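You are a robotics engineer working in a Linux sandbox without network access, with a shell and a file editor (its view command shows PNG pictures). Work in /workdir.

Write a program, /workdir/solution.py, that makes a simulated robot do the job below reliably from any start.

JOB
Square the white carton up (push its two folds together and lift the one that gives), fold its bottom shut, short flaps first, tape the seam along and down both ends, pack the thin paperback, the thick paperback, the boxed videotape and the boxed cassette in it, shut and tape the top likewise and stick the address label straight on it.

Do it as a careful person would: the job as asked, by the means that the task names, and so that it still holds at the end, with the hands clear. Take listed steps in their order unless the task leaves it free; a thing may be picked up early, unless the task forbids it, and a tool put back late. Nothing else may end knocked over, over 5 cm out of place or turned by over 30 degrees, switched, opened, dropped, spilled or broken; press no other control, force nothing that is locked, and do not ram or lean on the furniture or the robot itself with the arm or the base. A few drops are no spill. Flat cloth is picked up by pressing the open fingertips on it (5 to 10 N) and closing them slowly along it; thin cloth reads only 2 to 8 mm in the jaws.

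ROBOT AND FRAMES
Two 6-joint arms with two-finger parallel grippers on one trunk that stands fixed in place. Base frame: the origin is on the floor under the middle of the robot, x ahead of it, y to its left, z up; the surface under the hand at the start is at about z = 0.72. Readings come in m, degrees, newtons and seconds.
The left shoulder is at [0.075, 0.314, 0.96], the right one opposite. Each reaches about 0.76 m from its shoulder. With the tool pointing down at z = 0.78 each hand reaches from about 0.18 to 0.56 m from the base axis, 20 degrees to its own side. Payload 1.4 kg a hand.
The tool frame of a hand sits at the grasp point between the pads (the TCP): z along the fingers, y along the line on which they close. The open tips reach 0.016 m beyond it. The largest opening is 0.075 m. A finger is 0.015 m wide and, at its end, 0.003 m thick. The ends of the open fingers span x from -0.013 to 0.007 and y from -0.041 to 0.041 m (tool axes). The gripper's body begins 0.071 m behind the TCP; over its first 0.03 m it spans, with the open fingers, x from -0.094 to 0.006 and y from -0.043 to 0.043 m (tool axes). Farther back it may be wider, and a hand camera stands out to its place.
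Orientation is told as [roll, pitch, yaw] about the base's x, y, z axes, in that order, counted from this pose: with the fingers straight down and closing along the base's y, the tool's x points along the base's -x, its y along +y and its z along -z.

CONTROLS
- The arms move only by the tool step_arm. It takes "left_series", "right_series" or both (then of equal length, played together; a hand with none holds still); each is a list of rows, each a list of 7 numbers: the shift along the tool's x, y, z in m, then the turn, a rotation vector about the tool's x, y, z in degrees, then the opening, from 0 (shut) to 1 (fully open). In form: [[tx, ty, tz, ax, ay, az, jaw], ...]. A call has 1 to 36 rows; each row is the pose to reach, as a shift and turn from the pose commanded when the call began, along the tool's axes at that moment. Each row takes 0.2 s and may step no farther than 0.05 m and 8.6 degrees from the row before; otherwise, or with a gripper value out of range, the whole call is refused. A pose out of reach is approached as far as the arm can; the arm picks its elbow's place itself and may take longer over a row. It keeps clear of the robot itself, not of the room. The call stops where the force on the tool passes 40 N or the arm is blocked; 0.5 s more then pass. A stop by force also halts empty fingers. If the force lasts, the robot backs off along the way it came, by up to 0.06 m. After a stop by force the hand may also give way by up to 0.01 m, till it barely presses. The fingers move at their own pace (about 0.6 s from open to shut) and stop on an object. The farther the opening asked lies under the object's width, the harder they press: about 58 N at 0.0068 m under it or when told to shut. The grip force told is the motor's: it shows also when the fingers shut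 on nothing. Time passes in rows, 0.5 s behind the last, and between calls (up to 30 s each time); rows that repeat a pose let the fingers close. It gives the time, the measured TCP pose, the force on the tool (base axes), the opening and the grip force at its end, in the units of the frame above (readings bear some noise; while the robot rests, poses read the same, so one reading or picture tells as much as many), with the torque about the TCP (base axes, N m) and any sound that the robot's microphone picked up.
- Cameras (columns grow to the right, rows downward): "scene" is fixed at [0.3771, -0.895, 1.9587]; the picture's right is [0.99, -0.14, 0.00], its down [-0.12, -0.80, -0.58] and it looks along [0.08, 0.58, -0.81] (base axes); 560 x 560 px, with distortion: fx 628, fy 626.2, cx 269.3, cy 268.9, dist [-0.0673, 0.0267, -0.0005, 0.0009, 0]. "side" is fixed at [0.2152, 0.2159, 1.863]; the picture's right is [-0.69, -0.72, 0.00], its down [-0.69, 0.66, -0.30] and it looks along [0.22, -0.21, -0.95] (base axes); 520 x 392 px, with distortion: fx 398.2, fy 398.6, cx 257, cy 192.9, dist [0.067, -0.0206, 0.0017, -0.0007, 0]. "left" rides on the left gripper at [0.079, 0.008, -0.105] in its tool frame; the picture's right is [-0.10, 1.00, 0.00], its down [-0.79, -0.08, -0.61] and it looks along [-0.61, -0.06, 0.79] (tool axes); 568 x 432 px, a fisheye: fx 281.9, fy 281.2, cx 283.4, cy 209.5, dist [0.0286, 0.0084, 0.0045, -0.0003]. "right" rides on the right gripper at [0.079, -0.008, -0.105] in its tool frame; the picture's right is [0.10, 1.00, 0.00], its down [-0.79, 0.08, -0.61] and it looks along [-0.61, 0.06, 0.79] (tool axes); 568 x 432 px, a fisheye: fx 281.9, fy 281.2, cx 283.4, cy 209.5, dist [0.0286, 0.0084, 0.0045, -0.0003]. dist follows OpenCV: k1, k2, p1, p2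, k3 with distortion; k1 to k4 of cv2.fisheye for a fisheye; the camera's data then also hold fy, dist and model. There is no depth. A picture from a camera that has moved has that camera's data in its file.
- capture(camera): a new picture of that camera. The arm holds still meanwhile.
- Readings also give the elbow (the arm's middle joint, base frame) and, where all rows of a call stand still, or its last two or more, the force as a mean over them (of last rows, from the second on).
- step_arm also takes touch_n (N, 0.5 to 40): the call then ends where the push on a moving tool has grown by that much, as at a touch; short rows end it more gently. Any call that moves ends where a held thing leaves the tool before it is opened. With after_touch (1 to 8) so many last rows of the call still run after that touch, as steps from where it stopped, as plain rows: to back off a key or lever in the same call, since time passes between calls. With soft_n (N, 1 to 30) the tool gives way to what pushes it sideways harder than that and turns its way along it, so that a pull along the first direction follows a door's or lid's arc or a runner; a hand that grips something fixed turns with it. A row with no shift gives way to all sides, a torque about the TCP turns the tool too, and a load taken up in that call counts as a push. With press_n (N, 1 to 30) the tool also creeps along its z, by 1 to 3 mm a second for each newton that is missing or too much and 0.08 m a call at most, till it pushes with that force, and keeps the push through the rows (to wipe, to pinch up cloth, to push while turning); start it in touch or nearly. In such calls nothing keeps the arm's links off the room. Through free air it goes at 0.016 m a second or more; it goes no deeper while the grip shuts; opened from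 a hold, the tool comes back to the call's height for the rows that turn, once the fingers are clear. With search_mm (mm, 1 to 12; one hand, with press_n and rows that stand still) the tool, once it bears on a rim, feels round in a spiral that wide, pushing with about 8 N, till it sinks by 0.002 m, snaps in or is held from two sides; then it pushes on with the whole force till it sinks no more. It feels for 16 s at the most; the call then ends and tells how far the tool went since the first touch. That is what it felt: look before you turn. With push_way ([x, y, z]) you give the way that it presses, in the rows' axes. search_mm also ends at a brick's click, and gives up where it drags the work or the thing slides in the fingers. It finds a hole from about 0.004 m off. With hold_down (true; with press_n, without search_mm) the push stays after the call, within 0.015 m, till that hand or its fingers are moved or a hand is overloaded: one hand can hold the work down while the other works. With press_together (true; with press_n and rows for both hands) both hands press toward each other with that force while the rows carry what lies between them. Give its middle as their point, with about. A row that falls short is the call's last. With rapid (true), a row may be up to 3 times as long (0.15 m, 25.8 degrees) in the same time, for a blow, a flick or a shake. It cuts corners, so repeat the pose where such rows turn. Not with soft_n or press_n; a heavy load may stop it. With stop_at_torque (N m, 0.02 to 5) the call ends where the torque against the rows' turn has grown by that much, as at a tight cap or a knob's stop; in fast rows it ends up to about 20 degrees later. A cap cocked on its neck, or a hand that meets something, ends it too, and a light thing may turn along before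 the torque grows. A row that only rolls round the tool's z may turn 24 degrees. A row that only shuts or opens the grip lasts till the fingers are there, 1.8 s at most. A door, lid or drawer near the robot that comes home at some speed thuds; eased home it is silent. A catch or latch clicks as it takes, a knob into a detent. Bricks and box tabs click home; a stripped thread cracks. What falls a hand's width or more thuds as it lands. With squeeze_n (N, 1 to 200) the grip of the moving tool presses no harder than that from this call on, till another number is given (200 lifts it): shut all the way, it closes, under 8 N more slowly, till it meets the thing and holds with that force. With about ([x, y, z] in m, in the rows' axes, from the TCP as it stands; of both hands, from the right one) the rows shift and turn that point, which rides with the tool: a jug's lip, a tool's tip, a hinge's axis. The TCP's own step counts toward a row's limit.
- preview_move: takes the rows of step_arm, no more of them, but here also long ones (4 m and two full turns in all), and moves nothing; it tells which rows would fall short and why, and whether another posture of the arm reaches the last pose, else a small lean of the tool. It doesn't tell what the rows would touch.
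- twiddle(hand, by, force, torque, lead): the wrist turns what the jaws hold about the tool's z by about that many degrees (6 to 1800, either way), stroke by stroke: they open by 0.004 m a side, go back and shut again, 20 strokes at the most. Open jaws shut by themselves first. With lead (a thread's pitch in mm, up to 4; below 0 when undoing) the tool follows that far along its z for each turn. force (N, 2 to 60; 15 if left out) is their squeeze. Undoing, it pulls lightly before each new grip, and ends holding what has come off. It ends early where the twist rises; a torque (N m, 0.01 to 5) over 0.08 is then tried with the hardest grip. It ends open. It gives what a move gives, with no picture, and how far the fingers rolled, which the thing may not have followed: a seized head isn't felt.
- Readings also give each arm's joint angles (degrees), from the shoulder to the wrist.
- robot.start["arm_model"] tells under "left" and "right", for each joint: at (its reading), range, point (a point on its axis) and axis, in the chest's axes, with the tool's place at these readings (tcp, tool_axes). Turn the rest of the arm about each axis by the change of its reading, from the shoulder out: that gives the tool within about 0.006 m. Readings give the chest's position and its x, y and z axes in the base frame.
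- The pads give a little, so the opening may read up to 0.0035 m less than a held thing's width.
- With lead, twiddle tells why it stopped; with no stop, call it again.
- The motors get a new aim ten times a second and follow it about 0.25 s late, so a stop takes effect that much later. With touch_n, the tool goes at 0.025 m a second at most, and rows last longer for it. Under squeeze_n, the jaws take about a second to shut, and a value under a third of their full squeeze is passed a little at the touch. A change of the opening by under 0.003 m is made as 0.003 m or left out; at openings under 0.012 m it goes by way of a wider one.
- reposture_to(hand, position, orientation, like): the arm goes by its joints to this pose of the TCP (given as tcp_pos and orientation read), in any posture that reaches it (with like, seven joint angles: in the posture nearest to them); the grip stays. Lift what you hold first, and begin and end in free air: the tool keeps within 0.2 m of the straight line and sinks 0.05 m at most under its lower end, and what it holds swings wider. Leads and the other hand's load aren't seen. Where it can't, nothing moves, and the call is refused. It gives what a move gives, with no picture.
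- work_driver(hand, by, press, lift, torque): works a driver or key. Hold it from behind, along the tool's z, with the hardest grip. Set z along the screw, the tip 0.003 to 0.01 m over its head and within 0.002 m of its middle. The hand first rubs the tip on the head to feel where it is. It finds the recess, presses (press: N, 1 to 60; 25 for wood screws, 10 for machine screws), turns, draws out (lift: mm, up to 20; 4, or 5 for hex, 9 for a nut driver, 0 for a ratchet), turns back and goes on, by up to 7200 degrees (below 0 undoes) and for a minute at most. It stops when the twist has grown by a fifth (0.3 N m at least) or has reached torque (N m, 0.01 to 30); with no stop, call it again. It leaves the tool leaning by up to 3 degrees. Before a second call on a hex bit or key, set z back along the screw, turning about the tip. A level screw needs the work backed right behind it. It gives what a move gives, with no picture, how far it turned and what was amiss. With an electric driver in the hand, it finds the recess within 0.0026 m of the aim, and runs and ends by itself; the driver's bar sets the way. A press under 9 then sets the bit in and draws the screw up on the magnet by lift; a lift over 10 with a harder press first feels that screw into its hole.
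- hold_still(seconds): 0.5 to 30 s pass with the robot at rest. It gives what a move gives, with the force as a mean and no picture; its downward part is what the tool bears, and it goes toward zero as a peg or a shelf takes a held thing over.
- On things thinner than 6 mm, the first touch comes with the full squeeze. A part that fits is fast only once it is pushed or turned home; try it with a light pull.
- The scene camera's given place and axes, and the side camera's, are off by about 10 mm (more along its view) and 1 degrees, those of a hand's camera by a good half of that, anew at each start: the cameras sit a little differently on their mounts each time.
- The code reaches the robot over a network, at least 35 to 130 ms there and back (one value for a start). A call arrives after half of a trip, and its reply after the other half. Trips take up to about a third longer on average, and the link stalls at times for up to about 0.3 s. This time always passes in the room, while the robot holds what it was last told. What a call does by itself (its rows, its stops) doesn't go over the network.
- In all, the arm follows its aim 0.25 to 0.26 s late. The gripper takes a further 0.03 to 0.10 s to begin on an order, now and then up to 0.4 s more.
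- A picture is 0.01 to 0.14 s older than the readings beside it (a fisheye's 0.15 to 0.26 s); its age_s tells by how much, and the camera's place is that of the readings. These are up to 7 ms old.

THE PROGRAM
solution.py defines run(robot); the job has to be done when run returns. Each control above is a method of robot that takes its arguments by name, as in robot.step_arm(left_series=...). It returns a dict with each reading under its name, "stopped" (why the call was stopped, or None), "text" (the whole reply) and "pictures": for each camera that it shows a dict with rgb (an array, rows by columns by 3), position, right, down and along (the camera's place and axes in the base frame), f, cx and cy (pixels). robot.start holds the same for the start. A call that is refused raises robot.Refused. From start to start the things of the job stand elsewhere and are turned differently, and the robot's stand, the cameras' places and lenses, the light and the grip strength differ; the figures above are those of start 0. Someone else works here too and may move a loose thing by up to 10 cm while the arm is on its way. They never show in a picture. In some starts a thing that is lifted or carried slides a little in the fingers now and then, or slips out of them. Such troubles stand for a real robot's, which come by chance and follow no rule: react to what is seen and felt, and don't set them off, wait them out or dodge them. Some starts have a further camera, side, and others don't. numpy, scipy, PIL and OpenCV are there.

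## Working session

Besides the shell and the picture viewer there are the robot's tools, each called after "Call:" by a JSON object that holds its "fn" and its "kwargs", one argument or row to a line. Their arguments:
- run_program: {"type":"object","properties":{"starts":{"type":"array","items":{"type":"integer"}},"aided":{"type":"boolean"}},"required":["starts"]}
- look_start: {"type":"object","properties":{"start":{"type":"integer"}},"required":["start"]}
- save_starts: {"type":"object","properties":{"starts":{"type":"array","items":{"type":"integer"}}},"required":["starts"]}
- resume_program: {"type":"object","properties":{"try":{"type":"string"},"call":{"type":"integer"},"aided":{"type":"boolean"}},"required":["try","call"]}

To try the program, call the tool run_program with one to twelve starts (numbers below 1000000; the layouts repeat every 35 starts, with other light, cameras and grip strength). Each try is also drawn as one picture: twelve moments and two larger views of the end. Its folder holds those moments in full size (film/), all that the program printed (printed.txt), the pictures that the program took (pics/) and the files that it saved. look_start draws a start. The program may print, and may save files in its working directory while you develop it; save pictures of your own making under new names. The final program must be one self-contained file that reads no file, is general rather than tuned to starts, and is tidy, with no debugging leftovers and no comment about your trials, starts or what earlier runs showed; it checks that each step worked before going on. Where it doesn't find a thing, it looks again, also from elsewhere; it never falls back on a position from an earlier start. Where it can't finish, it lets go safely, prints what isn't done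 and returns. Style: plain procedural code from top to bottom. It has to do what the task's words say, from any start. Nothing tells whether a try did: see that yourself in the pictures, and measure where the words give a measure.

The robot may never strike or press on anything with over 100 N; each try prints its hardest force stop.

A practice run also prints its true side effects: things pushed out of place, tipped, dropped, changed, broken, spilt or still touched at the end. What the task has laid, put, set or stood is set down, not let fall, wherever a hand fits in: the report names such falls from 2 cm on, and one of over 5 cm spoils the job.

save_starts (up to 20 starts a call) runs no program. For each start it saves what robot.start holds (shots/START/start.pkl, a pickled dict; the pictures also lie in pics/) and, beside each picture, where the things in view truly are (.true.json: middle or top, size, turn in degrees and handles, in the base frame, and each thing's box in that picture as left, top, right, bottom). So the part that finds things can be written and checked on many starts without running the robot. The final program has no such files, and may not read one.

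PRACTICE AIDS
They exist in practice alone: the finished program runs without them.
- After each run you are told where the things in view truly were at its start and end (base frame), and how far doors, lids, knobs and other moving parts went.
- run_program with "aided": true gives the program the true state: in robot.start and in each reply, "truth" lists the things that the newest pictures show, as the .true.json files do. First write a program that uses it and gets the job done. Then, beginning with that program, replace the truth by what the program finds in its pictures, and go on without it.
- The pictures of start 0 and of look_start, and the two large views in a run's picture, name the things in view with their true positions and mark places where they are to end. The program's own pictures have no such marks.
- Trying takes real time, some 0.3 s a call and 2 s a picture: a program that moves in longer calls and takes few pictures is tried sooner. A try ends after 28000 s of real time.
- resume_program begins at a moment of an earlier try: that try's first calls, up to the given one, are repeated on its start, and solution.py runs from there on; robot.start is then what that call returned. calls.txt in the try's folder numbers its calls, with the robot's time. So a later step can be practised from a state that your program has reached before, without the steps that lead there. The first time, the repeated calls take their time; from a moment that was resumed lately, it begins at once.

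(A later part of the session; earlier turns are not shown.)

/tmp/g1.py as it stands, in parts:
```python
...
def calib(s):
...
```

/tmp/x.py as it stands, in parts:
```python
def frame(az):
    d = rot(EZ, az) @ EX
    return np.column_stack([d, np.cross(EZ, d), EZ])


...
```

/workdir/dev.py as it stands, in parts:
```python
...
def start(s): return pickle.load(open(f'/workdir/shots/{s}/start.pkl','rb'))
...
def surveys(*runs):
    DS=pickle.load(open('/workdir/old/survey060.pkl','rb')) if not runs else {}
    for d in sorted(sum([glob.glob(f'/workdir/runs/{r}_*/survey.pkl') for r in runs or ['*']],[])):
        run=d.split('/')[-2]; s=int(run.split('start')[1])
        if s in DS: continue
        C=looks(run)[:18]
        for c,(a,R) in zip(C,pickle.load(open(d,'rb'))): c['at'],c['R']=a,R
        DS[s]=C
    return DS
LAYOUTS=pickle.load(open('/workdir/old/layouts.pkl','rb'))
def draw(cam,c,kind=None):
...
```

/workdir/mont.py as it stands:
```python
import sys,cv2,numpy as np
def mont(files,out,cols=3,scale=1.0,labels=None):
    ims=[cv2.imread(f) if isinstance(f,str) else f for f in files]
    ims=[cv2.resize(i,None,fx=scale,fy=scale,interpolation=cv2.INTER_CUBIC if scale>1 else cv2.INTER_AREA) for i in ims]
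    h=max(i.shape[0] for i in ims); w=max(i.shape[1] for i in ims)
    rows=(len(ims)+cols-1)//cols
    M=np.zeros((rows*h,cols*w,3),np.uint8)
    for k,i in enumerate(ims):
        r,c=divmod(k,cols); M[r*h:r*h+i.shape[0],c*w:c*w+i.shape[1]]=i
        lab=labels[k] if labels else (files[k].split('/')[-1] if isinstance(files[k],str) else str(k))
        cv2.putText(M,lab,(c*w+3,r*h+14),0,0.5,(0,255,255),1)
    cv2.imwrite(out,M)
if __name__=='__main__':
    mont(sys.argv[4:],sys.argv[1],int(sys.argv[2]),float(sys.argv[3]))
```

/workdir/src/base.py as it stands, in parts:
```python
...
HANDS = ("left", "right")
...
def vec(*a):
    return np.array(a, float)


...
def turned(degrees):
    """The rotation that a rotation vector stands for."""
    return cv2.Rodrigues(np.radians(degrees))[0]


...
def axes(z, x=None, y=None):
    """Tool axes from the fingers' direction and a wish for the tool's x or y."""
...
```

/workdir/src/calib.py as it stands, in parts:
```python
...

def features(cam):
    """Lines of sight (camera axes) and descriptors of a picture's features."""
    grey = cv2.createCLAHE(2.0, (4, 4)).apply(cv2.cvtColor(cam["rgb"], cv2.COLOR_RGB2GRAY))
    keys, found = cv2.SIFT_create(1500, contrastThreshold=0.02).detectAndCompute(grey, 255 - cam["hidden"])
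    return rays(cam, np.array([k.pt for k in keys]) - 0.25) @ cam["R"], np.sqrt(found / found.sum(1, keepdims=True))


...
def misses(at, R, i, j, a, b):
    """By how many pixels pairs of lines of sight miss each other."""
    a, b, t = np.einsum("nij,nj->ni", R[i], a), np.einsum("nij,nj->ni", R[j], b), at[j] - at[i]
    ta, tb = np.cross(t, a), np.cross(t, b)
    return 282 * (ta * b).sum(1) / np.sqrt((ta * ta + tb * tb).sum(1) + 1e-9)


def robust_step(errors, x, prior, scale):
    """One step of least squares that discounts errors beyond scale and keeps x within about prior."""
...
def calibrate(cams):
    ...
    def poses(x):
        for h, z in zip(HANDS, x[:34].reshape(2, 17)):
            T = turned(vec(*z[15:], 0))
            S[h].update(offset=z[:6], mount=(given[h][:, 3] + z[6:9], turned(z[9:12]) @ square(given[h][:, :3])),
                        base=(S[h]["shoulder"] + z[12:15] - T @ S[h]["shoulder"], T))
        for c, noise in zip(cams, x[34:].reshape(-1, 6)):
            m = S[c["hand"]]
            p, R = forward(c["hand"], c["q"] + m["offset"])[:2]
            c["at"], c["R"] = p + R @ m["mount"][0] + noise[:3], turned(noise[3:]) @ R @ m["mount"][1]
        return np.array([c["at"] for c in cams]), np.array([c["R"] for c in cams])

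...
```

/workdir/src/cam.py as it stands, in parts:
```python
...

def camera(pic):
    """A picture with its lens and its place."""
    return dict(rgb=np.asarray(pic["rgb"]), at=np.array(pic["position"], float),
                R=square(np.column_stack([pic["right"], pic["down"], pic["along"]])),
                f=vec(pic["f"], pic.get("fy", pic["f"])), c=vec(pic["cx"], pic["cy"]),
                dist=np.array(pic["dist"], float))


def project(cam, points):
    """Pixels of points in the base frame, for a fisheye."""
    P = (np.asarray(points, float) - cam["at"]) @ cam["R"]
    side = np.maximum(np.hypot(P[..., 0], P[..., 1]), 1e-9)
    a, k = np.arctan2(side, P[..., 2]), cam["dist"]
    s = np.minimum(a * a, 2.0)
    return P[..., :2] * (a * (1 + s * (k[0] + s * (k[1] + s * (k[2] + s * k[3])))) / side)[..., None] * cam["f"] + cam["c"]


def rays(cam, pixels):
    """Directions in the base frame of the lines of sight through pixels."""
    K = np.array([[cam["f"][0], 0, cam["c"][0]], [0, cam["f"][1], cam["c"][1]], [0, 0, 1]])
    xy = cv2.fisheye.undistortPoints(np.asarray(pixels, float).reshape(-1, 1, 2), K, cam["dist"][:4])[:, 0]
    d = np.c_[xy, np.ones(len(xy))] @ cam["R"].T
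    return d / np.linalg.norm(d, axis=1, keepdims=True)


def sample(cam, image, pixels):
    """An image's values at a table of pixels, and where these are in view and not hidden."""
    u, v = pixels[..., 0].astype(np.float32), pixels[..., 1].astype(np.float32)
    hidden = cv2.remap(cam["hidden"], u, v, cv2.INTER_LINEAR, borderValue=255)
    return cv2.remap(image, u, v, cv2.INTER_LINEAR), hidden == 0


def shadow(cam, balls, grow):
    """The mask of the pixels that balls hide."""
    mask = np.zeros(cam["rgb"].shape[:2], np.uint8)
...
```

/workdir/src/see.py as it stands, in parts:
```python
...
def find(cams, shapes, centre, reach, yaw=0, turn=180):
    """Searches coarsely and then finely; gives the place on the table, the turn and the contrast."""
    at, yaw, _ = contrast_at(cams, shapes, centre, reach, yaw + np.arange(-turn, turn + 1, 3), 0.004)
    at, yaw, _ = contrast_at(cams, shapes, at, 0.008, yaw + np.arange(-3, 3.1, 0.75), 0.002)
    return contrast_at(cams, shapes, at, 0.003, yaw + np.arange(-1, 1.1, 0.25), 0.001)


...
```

```bash
cd /workdir; python3 - <<'E'
s=open('src/calib.py').read()
s=s.replace("T = turned(vec(*z[15:], 0))","T = turned(vec(z[15], z[16] + BASE_PITCH, 0))")
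s=s.replace("\n\ndef features(cam):","BASE_PITCH = -0.6\n\n\ndef features(cam):",1)
open('src/calib.py','w').write(s)
E
cat exp/e5.py exp/e7.py
```

```text
def end(p, R, jaw, side):
    """way point with the outer corner of one finger end at p"""
    return (np.asarray(p) - R @ vec(0.001, side * (jaw * 0.0375 + 0.0023), 0.016), R, jaw)


def corner(h, side):
    return S[h]["p"] + S[h]["R"] @ vec(0.001, side * (0.0023 + S[h]["width"] / 2), 0.016)


def sind(a): return math.sin(math.radians(a))
def cosd(a): return math.cos(math.radians(a))


def run(robot):
    robot = begin(robot)
    t = truth()["white carton"]
    c = vec(*t["centre"]); c[2] = TABLE
    yaw = rot(EZ, t["yaw"] + 90)
    v = yaw @ EY
    tl, zl, tr, zr = 20, 0.001, 22, 0.006
    RL, RR = (lambda a: yaw @ rot(EX, -a) @ DOWN), (lambda a: yaw @ rot(EX, a) @ DOWN)
    wr = zr / sind(tr) - 0.0046
    jr = wr / 0.075
    L = c + 0.114 * v + zl * EZ
    Rr = c - (0.268 + (wr + 0.0046) * cosd(tr)) * v
    go(left=[end(L + v * 0.012 + 0.03 * EZ, RL(tl), 0, 1), end(L + v * 0.012, RL(tl), 0, 1)], right=[end(Rr + 0.03 * EZ, RR(tr), jr, -1), leaning("right", end(Rr, RR(tr), jr, -1), -3 * EZ)], step=0.012, rest=2)
    C = corner("right", 1)
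    A = C + 0.368 * v; A[2] = TABLE + zl + 0.0046 * sind(tl)
    go(left=end(A, RL(tl), 0, -1), step=0.008, rest=1)
    def pose(th, push, lift=0.0, a=tl, b=tr):
        shift = 0.14 * (1 - cosd(min(th, 90)))
        pa = A - v * shift + EZ * lift
        pc = C - v * shift + v * 0.15 * (1 - cosd(th)) + EZ * (0.15 * (sind(th) - sind(2)) + lift)
        return pa, pc, unit(pa - pc) * push, a, b
    def both(*poses, **kw):
        return go(left=[leaning("left", end(pa, RL(a), 0, -1), -f) for pa, pc, f, a, b in poses], right=[leaning("right", end(pc, RR(b), jr, 1), f, pc) for pa, pc, f, a, b in poses], **kw)
    go(left=leaning("left", end(A, RL(tl), 0, -1), -v * 10), right=leaning("right", end(C, RR(tr), jr, 1), v * 7 - 3 * EZ, C), step=0.02, turn=5)
    def st(tag):
        tt(tag); log("    gap", round(np.linalg.norm(corner("left", -1) - corner("right", 1)), 3), corner("left", -1), corner("right", 1), S["left"]["force"], S["right"]["force"])
    st("bite")
    both(pose(2, 14, 0.011), pose(2, 20, 0.011), pose(2, 24, 0.011), pose(2, 28, 0.011), pose(2, 28, 0.011), pose(8, 26, 0.005), pose(15, 20, 0.002), pose(25, 14, 0.002), pose(40, 10, 0.002, 24), step=0.02, turn=5)
    st("40"); mark("open40"); snap("scene")
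    both(*[pose(th, 8, 0.002, a) for th, a in ((50, 26), (60, 28), (70, 30), (80, 32), (92, 34))], step=0.02, turn=5)
    st("92"); snap("scene")
    pa, pc, f, a, b = pose(92, 0)
    go(left=end(pa, RL(34), 0, -1), right=leaning("right", end(pc, RR(tr), jr, 1), 4 * v - 10 * EZ, pc), step=0.01)
    st("press")
    go(left=[end(pa + 0.03 * v + 0.02 * EZ, RL(30), 0, -1), end(pa + 0.07 * v + 0.2 * EZ, RL(20), 0, -1)])
    st("alone"); snap("scene")
    for ths in ((100, 110, 120), (130, 140, 150), (160, 170, 176)):
        go(right=[leaning("right", end(pose(th, 0)[1], RR(tr - (th - 90) * 0.2), jr, 1), 4 * v * sind(th) - 10 * EZ, pose(th, 0)[1]) for th in ths], step=0.02)
        st(ths[-1]); snap("scene")
    robot.hold_still(seconds=1.0)
    st("held")
    go(right=[end(pose(th, 0)[1], RR(10), jr, 1) for th in range(170, 65, -10)], step=0.02)
    st("back")
    go(right=(S["right"]["aim"][0] + vec(0, -0.03, 0.05), None))
    st("free"); snap("scene"); mark("square")
    note(robot.hold_still(seconds=10))
    st("later")


def run(robot):
    robot = begin(robot)
    snap("scene")
    t = truth()["white carton"]
    c0, yaw0 = vec(*t["centre"][:2], 0), t["yaw"] + 90
    c1, az, a, side, bend = vec(0.44, -0.01, 0), 125, -40, 0.03, 28
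    def at(s, lift=0.0, b=None):
        Rc = rot(EZ, yaw0 + (az - 90 - yaw0) * s) @ rot(EY, 90 * s)
        c = c0 * (1 - s) + c1 * s
        c[2] = TABLE + lift - min((Rc @ vec(0.138, y, z))[2] for y in (-.113, .113) for z in (-.0785, .0785))
        F = Rc @ rot(EY, bend * (1 - s) if b is None else b)
        return c + Rc @ vec(-0.063, side, 0.0768) + F @ vec(-0.045, 0, 0), F @ axes(rot(EZ, a) @ EX, y=EZ)
    p, R = at(0)
    down = R[:, 1] * -0.018
    go(left=[(p + down - 0.09 * R[:, 2], R, 1), (p + down - 0.06 * R[:, 2], R, 1)])
    show("before"); snap("left"); snap("scene")
    go(left=(p + down, R, 1), step=0.015, rest=1)
    show("in"); snap("left"); snap("scene"); tt("in")
    go(left=[(p + down * 0.6, R, 0.6), (p + down * 0.3, R, 0.3), (p + 0.004 * EZ, R, 0.1), (None, None, 0)], rest=2)
    show("grip"); snap("scene"); tt("grip"); mark("grip")
    go(left=[at(s, 0.004) for s in (0.125, 0.25, 0.375, 0.5)], step=0.02)
    show("half"); snap("scene"); tt("half")
    go(left=[at(s, 0.004) for s in (0.625, 0.75, 0.875, 1)], step=0.02, rest=1)
    show("up"); snap("scene"); tt("up")
    go(left=at(1), rest=1)
    go(left=[(None, None, 0.2), (None, None, 0.4)], rest=1)
    p, R = at(1)
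    go(left=[(p - 0.07 * R[:, 2], R, 0.4), (p - 0.07 * R[:, 2] + vec(-0.03, 0.08, 0.0), R, 0.4)])
    show("free"); snap("scene"); snap("side"); tt("free"); mark("stand")
```

```bash
cd /workdir; cat exp/e11.py exp/e12.py
```

```text
def run(robot):
    robot = begin(robot)
    def look():
        snap("side"); c, F = rim()
        S["room"]["carton"] = [box(c - 0.063 * EZ, (0.227, 0.157, 0.276), F)]
        return c + 0.003 * EZ, F, F[:, 0], F[:, 1]
    P = lambda k, th, rho=0.068, jaw=0: pinch(c, F, k, th, 27, -0.002, rho, jaw, 1)
    c, F, d, m = look()
    def L0(th, out=0.0, N=0):
        w = end(on_flap(c - 0.0035 * EZ, F, 0, th, np.interp(th, [30, 60, 100], [0.06, 0.056, 0.048]), 0.0, out), tool(F, 0, np.interp(th, [30, 95], [42, 55]), 0), 0, 0)
        return leaning("left", w, -N * (cosd(th) * d + sind(th) * EZ))
    travel("left", L0(20, 0.025))
    go(left=[L0(th, N=N) for th, N in ((25, 0), (40, 2), (55, 3.5), (70, 4.5), (85, 5.5), (100, 6))], step=0.012); rep("L100", c, F)
    bear = lambda N: leaning("left", end(on_flap(c - 0.0035 * EZ, F, 0, 106, 0.044), tool(F, 0, 74, 0), 0, 0), -N * EZ, c + 0.105 * d)
    go(left=[bear(6), up(bear(13), -0.004)], step=0.012); rep("bear", c, F, ["left"])
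    c, F, d, m = look()
    def T(th, lean, rho=0.056, jaw=0.6, off=0.0, N=0):
        R = P(2, lean)[1]
        return leaning("right", end(on_flap(c - 0.0035 * EZ, F, 2, th, rho, off, 0.0023), R, jaw, 1 if R[:, 1] @ (EZ - d) > 0 else -1), N * (cosd(th) * d - sind(th) * EZ))
    go(right=[T(26, 24, jaw=j) for j in (0.2, 0.4, 0.6)] + [T(th, lean, N=N) for th, lean, N in ((40, 24, 2), (55, 20, 3.5))], step=0.012); rep("R55", c, F, ["right"])
    go(right=[T(th, lean, off=off, N=5) for th, lean, off in ((70, 14, 0.005), (85, 7, 0.01), (100, 0, 0.012), (120, 0, 0.012))], step=0.012, rest=15); rep("R98", c, F)
    c, F, d, m = look()
    RR = tool(F, 90, 0, 22)
    plug = lambda z, jaw=1, x=0.0: end(c + m * 0.018 + d * x + z * EZ, RR, jaw, 0)
    go(right=[plug(-0.006, 0.6, -0.035), plug(-0.006, 0.8, -0.018), plug(-0.006, 1, -0.003)], step=0.008); rep("slid", c, F)
    c, F, d, m = look()
    settle(right=plug(-0.006, 1, 0))
    go(right=up(S["right"]["aim"], -0.018))
    rep("plug", c, F); snap("side"); mark("plug")
    Q = lambda k, th, jaw=0, off=0.094: pinch(c, F, k, th, 72, off, 0.056, jaw, 1)
    go(left=[up(bear(0), 0.02), end(c + d * 0.1 + 0.04 * EZ, L0(100)[1], 0, 0), end(c + d * 0.16 + 0.05 * EZ, L0(100)[1], 0, 0), Q(3, 0, 0.5, 0.16), Q(3, 0, 0.5)]); tt("Lout")
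    if truth()["white carton left bottom flap"]["now"] < 85: return
    go(left=Q(3, 0), rest=2, squeeze_n=200)
    go(left=[Q(3, th) for th in (10, 20, 30, 40, 54)]); rep("far52", c, F); snap("side")
    if truth()["white carton back bottom flap"]["now"] < 35: return
    tipR = lambda k, th, out=0.0, N=0: leaning("right", end(on_flap(c, F, k, th, 0.052, -0.02, out), RR, 0, 0), -N * EZ)
    go(right=[plug(0.0), (plug(0.03, 0.5)[0] + 0.006 * m, RR, 0.5), (plug(0.075, 0)[0] + 0.01 * m, RR, 0)]); tt("unplug")
    go(left=[Q(3, th) for th in (62, 72)]); rep("far68", c, F, ["left"])
    c, F, d, m = look()
    go(right=[tipR(3, 65, 0.03), tipR(3, 67, N=4)])
    go(left=[Q(3, 66, 0.15)] * 2 + [Q(3, 66, 0.15, 0.16)]); tt("handed")
    go(right=[tipR(3, 80, N=7), tipR(3, 95, N=9)], rest=5); rep("far95", c, F, ["right"])
    c, F, d, m = look()
    go(right=[tipR(3, 70), tipR(3, 45), up(tipR(3, 45), 0.06)], left=[Q(1, 0, 0.5, 0.17)]); tt("farfree")
    go(left=Q(1, 0, 0.5)); go(left=Q(1, 0), rest=2)
    go(left=[Q(1, th) for th in (10, 20, 30, 40, 50, 60, 72)]); rep("near68", c, F, ["left"])
    c, F, d, m = look()
    go(right=[up(tipR(1, 67), 0.07), tipR(1, 67, N=4)])
    go(left=[Q(1, 66, 0.15)] * 2 + [Q(1, 66, 0.15, 0.16)]); tt("handed")
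    go(right=[tipR(1, 80, N=7), tipR(1, 95, N=9)], rest=5); rep("near95", c, F, ["right"]); snap("side")
    go(right=[tipR(1, 70), tipR(1, 45), up(tipR(1, 45), 0.06)]); tt("free")
    travel("left", (vec(0.28, 0.3, 1.0), DOWN, 0)); travel("right", (vec(0.3, -0.28, 0.98), DOWN, 1))
    snap("side"); snap("scene"); tt("free"); mark("creased")


def run(robot):
    robot = begin(robot)
    def look():
        snap("side"); c, F = rim()
        S["room"]["carton"] = [box(c - 0.063 * EZ, (0.227, 0.157, 0.276), F)]
        return c + 0.003 * EZ, F, F[:, 0], F[:, 1]
    c, F, d, m = look()
    RR = tool(F, 90, 0, 22)
    plug = lambda z, jaw=1, x=0.0: end(c + m * 0.018 + d * x + z * EZ, RR, jaw, 0)
    Q = lambda k, th, jaw=0, off=0.096: pinch(c, F, k, th, 70, off, 0.06, jaw, 1)
    go(left=Q(3, 0, 0.5)); go(left=Q(3, 0), rest=2, squeeze_n=200)
    go(left=[Q(3, th) for th in (10, 20, 30, 40, 54)]); tt("far52")
    go(right=[plug(0.0), (plug(0.03, 0.5)[0] + 0.006 * m, RR, 0.5), (plug(0.1, 0)[0] + 0.03 * m, RR, 0)])
    travel("right", (vec(0.3, -0.28, 0.98), DOWN, 1))
    for k in (3, 1):
        if k == 1:
            c, F, d, m = look()
            go(left=[Q(1, 0, 0.5, 0.17), Q(1, 0, 0.5)]); go(left=Q(1, 0), rest=2); tt("near")
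            go(left=[Q(1, th) for th in (10, 20, 30, 40, 50)])
        go(left=[Q(k, th) for th in (62, 72, 82)]); rep("roll", c, F, ["left"]); log(np.round(S["left"]["q"]))
        note(robot.hold_still(seconds=15))
        go(left=[Q(k, th) for th in (70, 58, 47)]); go(left=Q(k, 47, 0.4)); go(left=Q(k, 47, 0.4, 0.17)); tt("free")
    c, F, d, m = look(); mark("creased")
    RL = tool(F, 0, 60, 0)
    def both(th, dz=0.0, N=0):
        jaw = min(1, (0.0768 - 0.053 * sind(th)) / 0.04)
        return leaning("left", end(c + 0.075 * d + (0.053 * cosd(th) + 0.003 + dz) * EZ, RL, jaw, 0), -N * EZ)
    go(left=[(both(44, 0.035)[0] + 0.07 * d, RL, 1), both(44, 0.03)])
    go(left=[both(th, N=N) for th, N in ((44, 0), (55, 4), (66, 9), (78, 14), (90, 18))], step=0.012); rep("both", c, F, ["left"])
    snap("side"); snap("scene"); mark("held")
```

```bash
cd /workdir; python3 - <<'E'
s=open('src/cam.py').read()
a=s.index('def project('); b=s.index('def sample(')
s=s[:a]+'''def project(cam, points):
    """Pixels of points in the base frame."""
    P, k = (np.asarray(points, float) - cam["at"]) @ cam["R"], cam["dist"]
    if cam["name"] in HANDS:
        side = np.maximum(np.hypot(P[..., 0], P[..., 1]), 1e-9)
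        angle = np.arctan2(side, P[..., 2])
        s = np.minimum(angle * angle, 2.0)
        xy = P[..., :2] * (angle * (1 + s * (k[0] + s * (k[1] + s * (k[2] + s * k[3])))) / side)[..., None]
    else:
        x, y = (P[..., i] / np.maximum(P[..., 2], 0.01) for i in (0, 1))
        s = np.minimum(x * x + y * y, 1.0)
        g = 1 + s * (k[0] + s * (k[1] + s * k[4]))
        xy = np.stack([x * g + 2 * k[2] * x * y + k[3] * (s + 2 * x * x), y * g + k[2] * (s + 2 * y * y) + 2 * k[3] * x * y], -1)
    return xy * cam["f"] + cam["c"]


def rays(cam, pixels):
    """The lines of sight through pixels, in the camera's axes."""
    K = np.array([[cam["f"][0], 0, cam["c"][0]], [0, cam["f"][1], cam["c"][1]], [0, 0, 1]])
    lens = cv2.fisheye if cam["name"] in HANDS else cv2
    xy = lens.undistortPoints(np.asarray(pixels, float).reshape(-1, 1, 2), K, cam["dist"])[:, 0]
    d = np.c_[xy, np.ones(len(xy))]
    return d / np.linalg.norm(d, axis=1, keepdims=True)


'''+s[b:]
s=s.replace('def camera(pic):','def camera(name, pic):').replace('return dict(rgb=np.asarray(pic["rgb"])','return dict(name=name, rgb=np.asarray(pic["rgb"])')
open('src/cam.py','w').write(s)
s=open('src/calib.py').read()
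s=s.replace('np.array([k.pt for k in keys]) - 0.25) @ cam["R"]','np.array([k.pt for k in keys]) - 0.25)')
open('src/calib.py','w').write(s)
s=open('dev.py').read()
s=s.replace("    return DS\n","    for C in DS.values():\n        for c in C: c.setdefault('name',c.get('hand'))\n    return DS\n")
open('dev.py','w').write(s)
E
cat > /tmp/t.py <<'E'
exec(open('/workdir/dev.py').read())
for s,C in surveys().items():
    F=[features(c) for c in C]
    for name in ('scene','side'):
        pic=start(s)['pictures'].get(name)
        if not pic: continue
        c=camera(name,pic); c['hidden']=np.zeros(c['rgb'].shape[:2],np.uint8)
        a,da=features(c); J,A,B=[],[],[]
        for j,(b,db) in enumerate(F):
            un=np.maximum(1-da@db.T,0); best,two=un.argmin(1),np.partition(un,1,axis=1); ok=np.flatnonzero((two[:,0]<0.64*two[:,1])&(un.argmin(0)[best]==np.arange(len(best))))
            J+=[j+1]*len(ok); A+=list(a[ok]); B+=list(b[best[ok]])
        J,A,B=map(np.array,(J,A,B)); at=np.array([c['at']]+[k['at'] for k in C]); R=np.array([c['R']]+[k['R'] for k in C])
        def err(y):
            at[0]=c['at']+y[:3]; R[0]=turned(y[3:])@c['R']; return misses(at,R,0*J,J,A,B)
        y=np.zeros(6); pr=vec(.015,.015,.015,1.2,1.2,1.2)
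        for sc in (12,8,6,4,3,2,1.5,1,.7,.5,.5): y=robust_step(err,y,pr,sc)
        e=err(y); ok=abs(e)<0.7
        Jm=np.array([err(y+d)-e for d in np.diag(pr)*1e-3]).T[ok]*1e3/0.3; cov=np.linalg.inv(Jm.T@Jm+np.eye(6))
        err(y); c2=dict(c,at=at[0].copy(),R=R[0].copy())
        f0=find(C,FLAT,(0.5,0.05),0.3); sh=[(z-0.004,)+tuple(r) for z,*r in FLAT]; f0=find(C,sh,f0[0],0.02,f0[1],3); f1=find([c2],sh,f0[0],0.04,f0[1],6)
        print(s,name,len(J),ok.sum(),np.round(y[:3]*1000),y[3:].round(1),'sd',(np.sqrt(np.diag(cov))*pr)[3:].round(2),'carton',np.round(1000*(f1[0]-f0[0])[:2]),f1[1]-f0[1])
E
python3 /tmp/t.py
```

```text
0 scene 747 456 [ 15.  -2. -12.] [-0.6  1.8 -0.1] sd [0.04 0.02 0.03] carton [ 0. -3.] 0.25
0 side 988 657 [10. -1. -7.] [ 0.9  0.7 -0.3] sd [0.02 0.02 0.01] carton [1. 0.] 0.0
6 scene 811 474 [ 18. -15. -13.] [0.7 1.  0. ] sd [0.04 0.04 0.03] carton [0. 1.] -0.75
6 side 755 439 [23. -0.  2.] [-0.   1.2 -0. ] sd [0.04 0.06 0.02] carton [ 0. -2.] -0.25
13 scene 1067 603 [-2. 11. -3.] [-0.6 -0.4 -0.7] sd [0.03 0.03 0.02] carton [2. 0.] -1.0
13 side 1155 695 [5. 2. 6.] [ 0.2  1.  -0.2] sd [0.04 0.02 0.02] carton [0. 0.] -0.25
20 scene 1069 609 [20.  2. -5.] [ 0.3  1.1 -1.6] sd [0.04 0.03 0.02] carton [-2.  1.] 1.25
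20 side 1023 634 [15.  4.  6.] [-0.1  0.9 -0.6] sd [0.03 0.02 0.02] carton [-2.  0.] 1.0
27 scene 706 384 [  2.  -1. -18.] [0.3 2.2 1.2] sd [0.02 0.02 0.03] carton [4. 0.] 0.25
27 side 894 546 [14.  1. -2.] [ 0.3  1.  -0.1] sd [0.02 0.02 0.02] carton [1. 0.] 0.0
29 scene 786 421 [12. 10. -4.] [-0.8  0.8  1.6] sd [0.02 0.02 0.03] carton [3. 3.] 0.25
29 side 645 315 [20.  7. -9.] [-0.1  1.1  0.4] sd [0.03 0.04 0.02] carton [2. 2.] -0.25
34 scene 862 450 [18. -9. -8.] [-0.3  1.5  0.5] sd [0.03 0.02 0.03] carton [-1. -2.] -1.0
34 side 652 322 [ 9. -6.  3.] [0.1 1.4 1. ] sd [0.02 0.04 0.02] carton [-1. -3.] -0.5
9 scene 997 653 [ 3. 17. 21.] [-0.5  1.   0.4] sd [0.02 0.02 0.02] carton [ 1. -2.] -0.25
9 side 893 490 [21.  2. -4.] [0.4 0.5 1.2] sd [0.02 0.02 0.02] carton [0. 1.] -1.25
```

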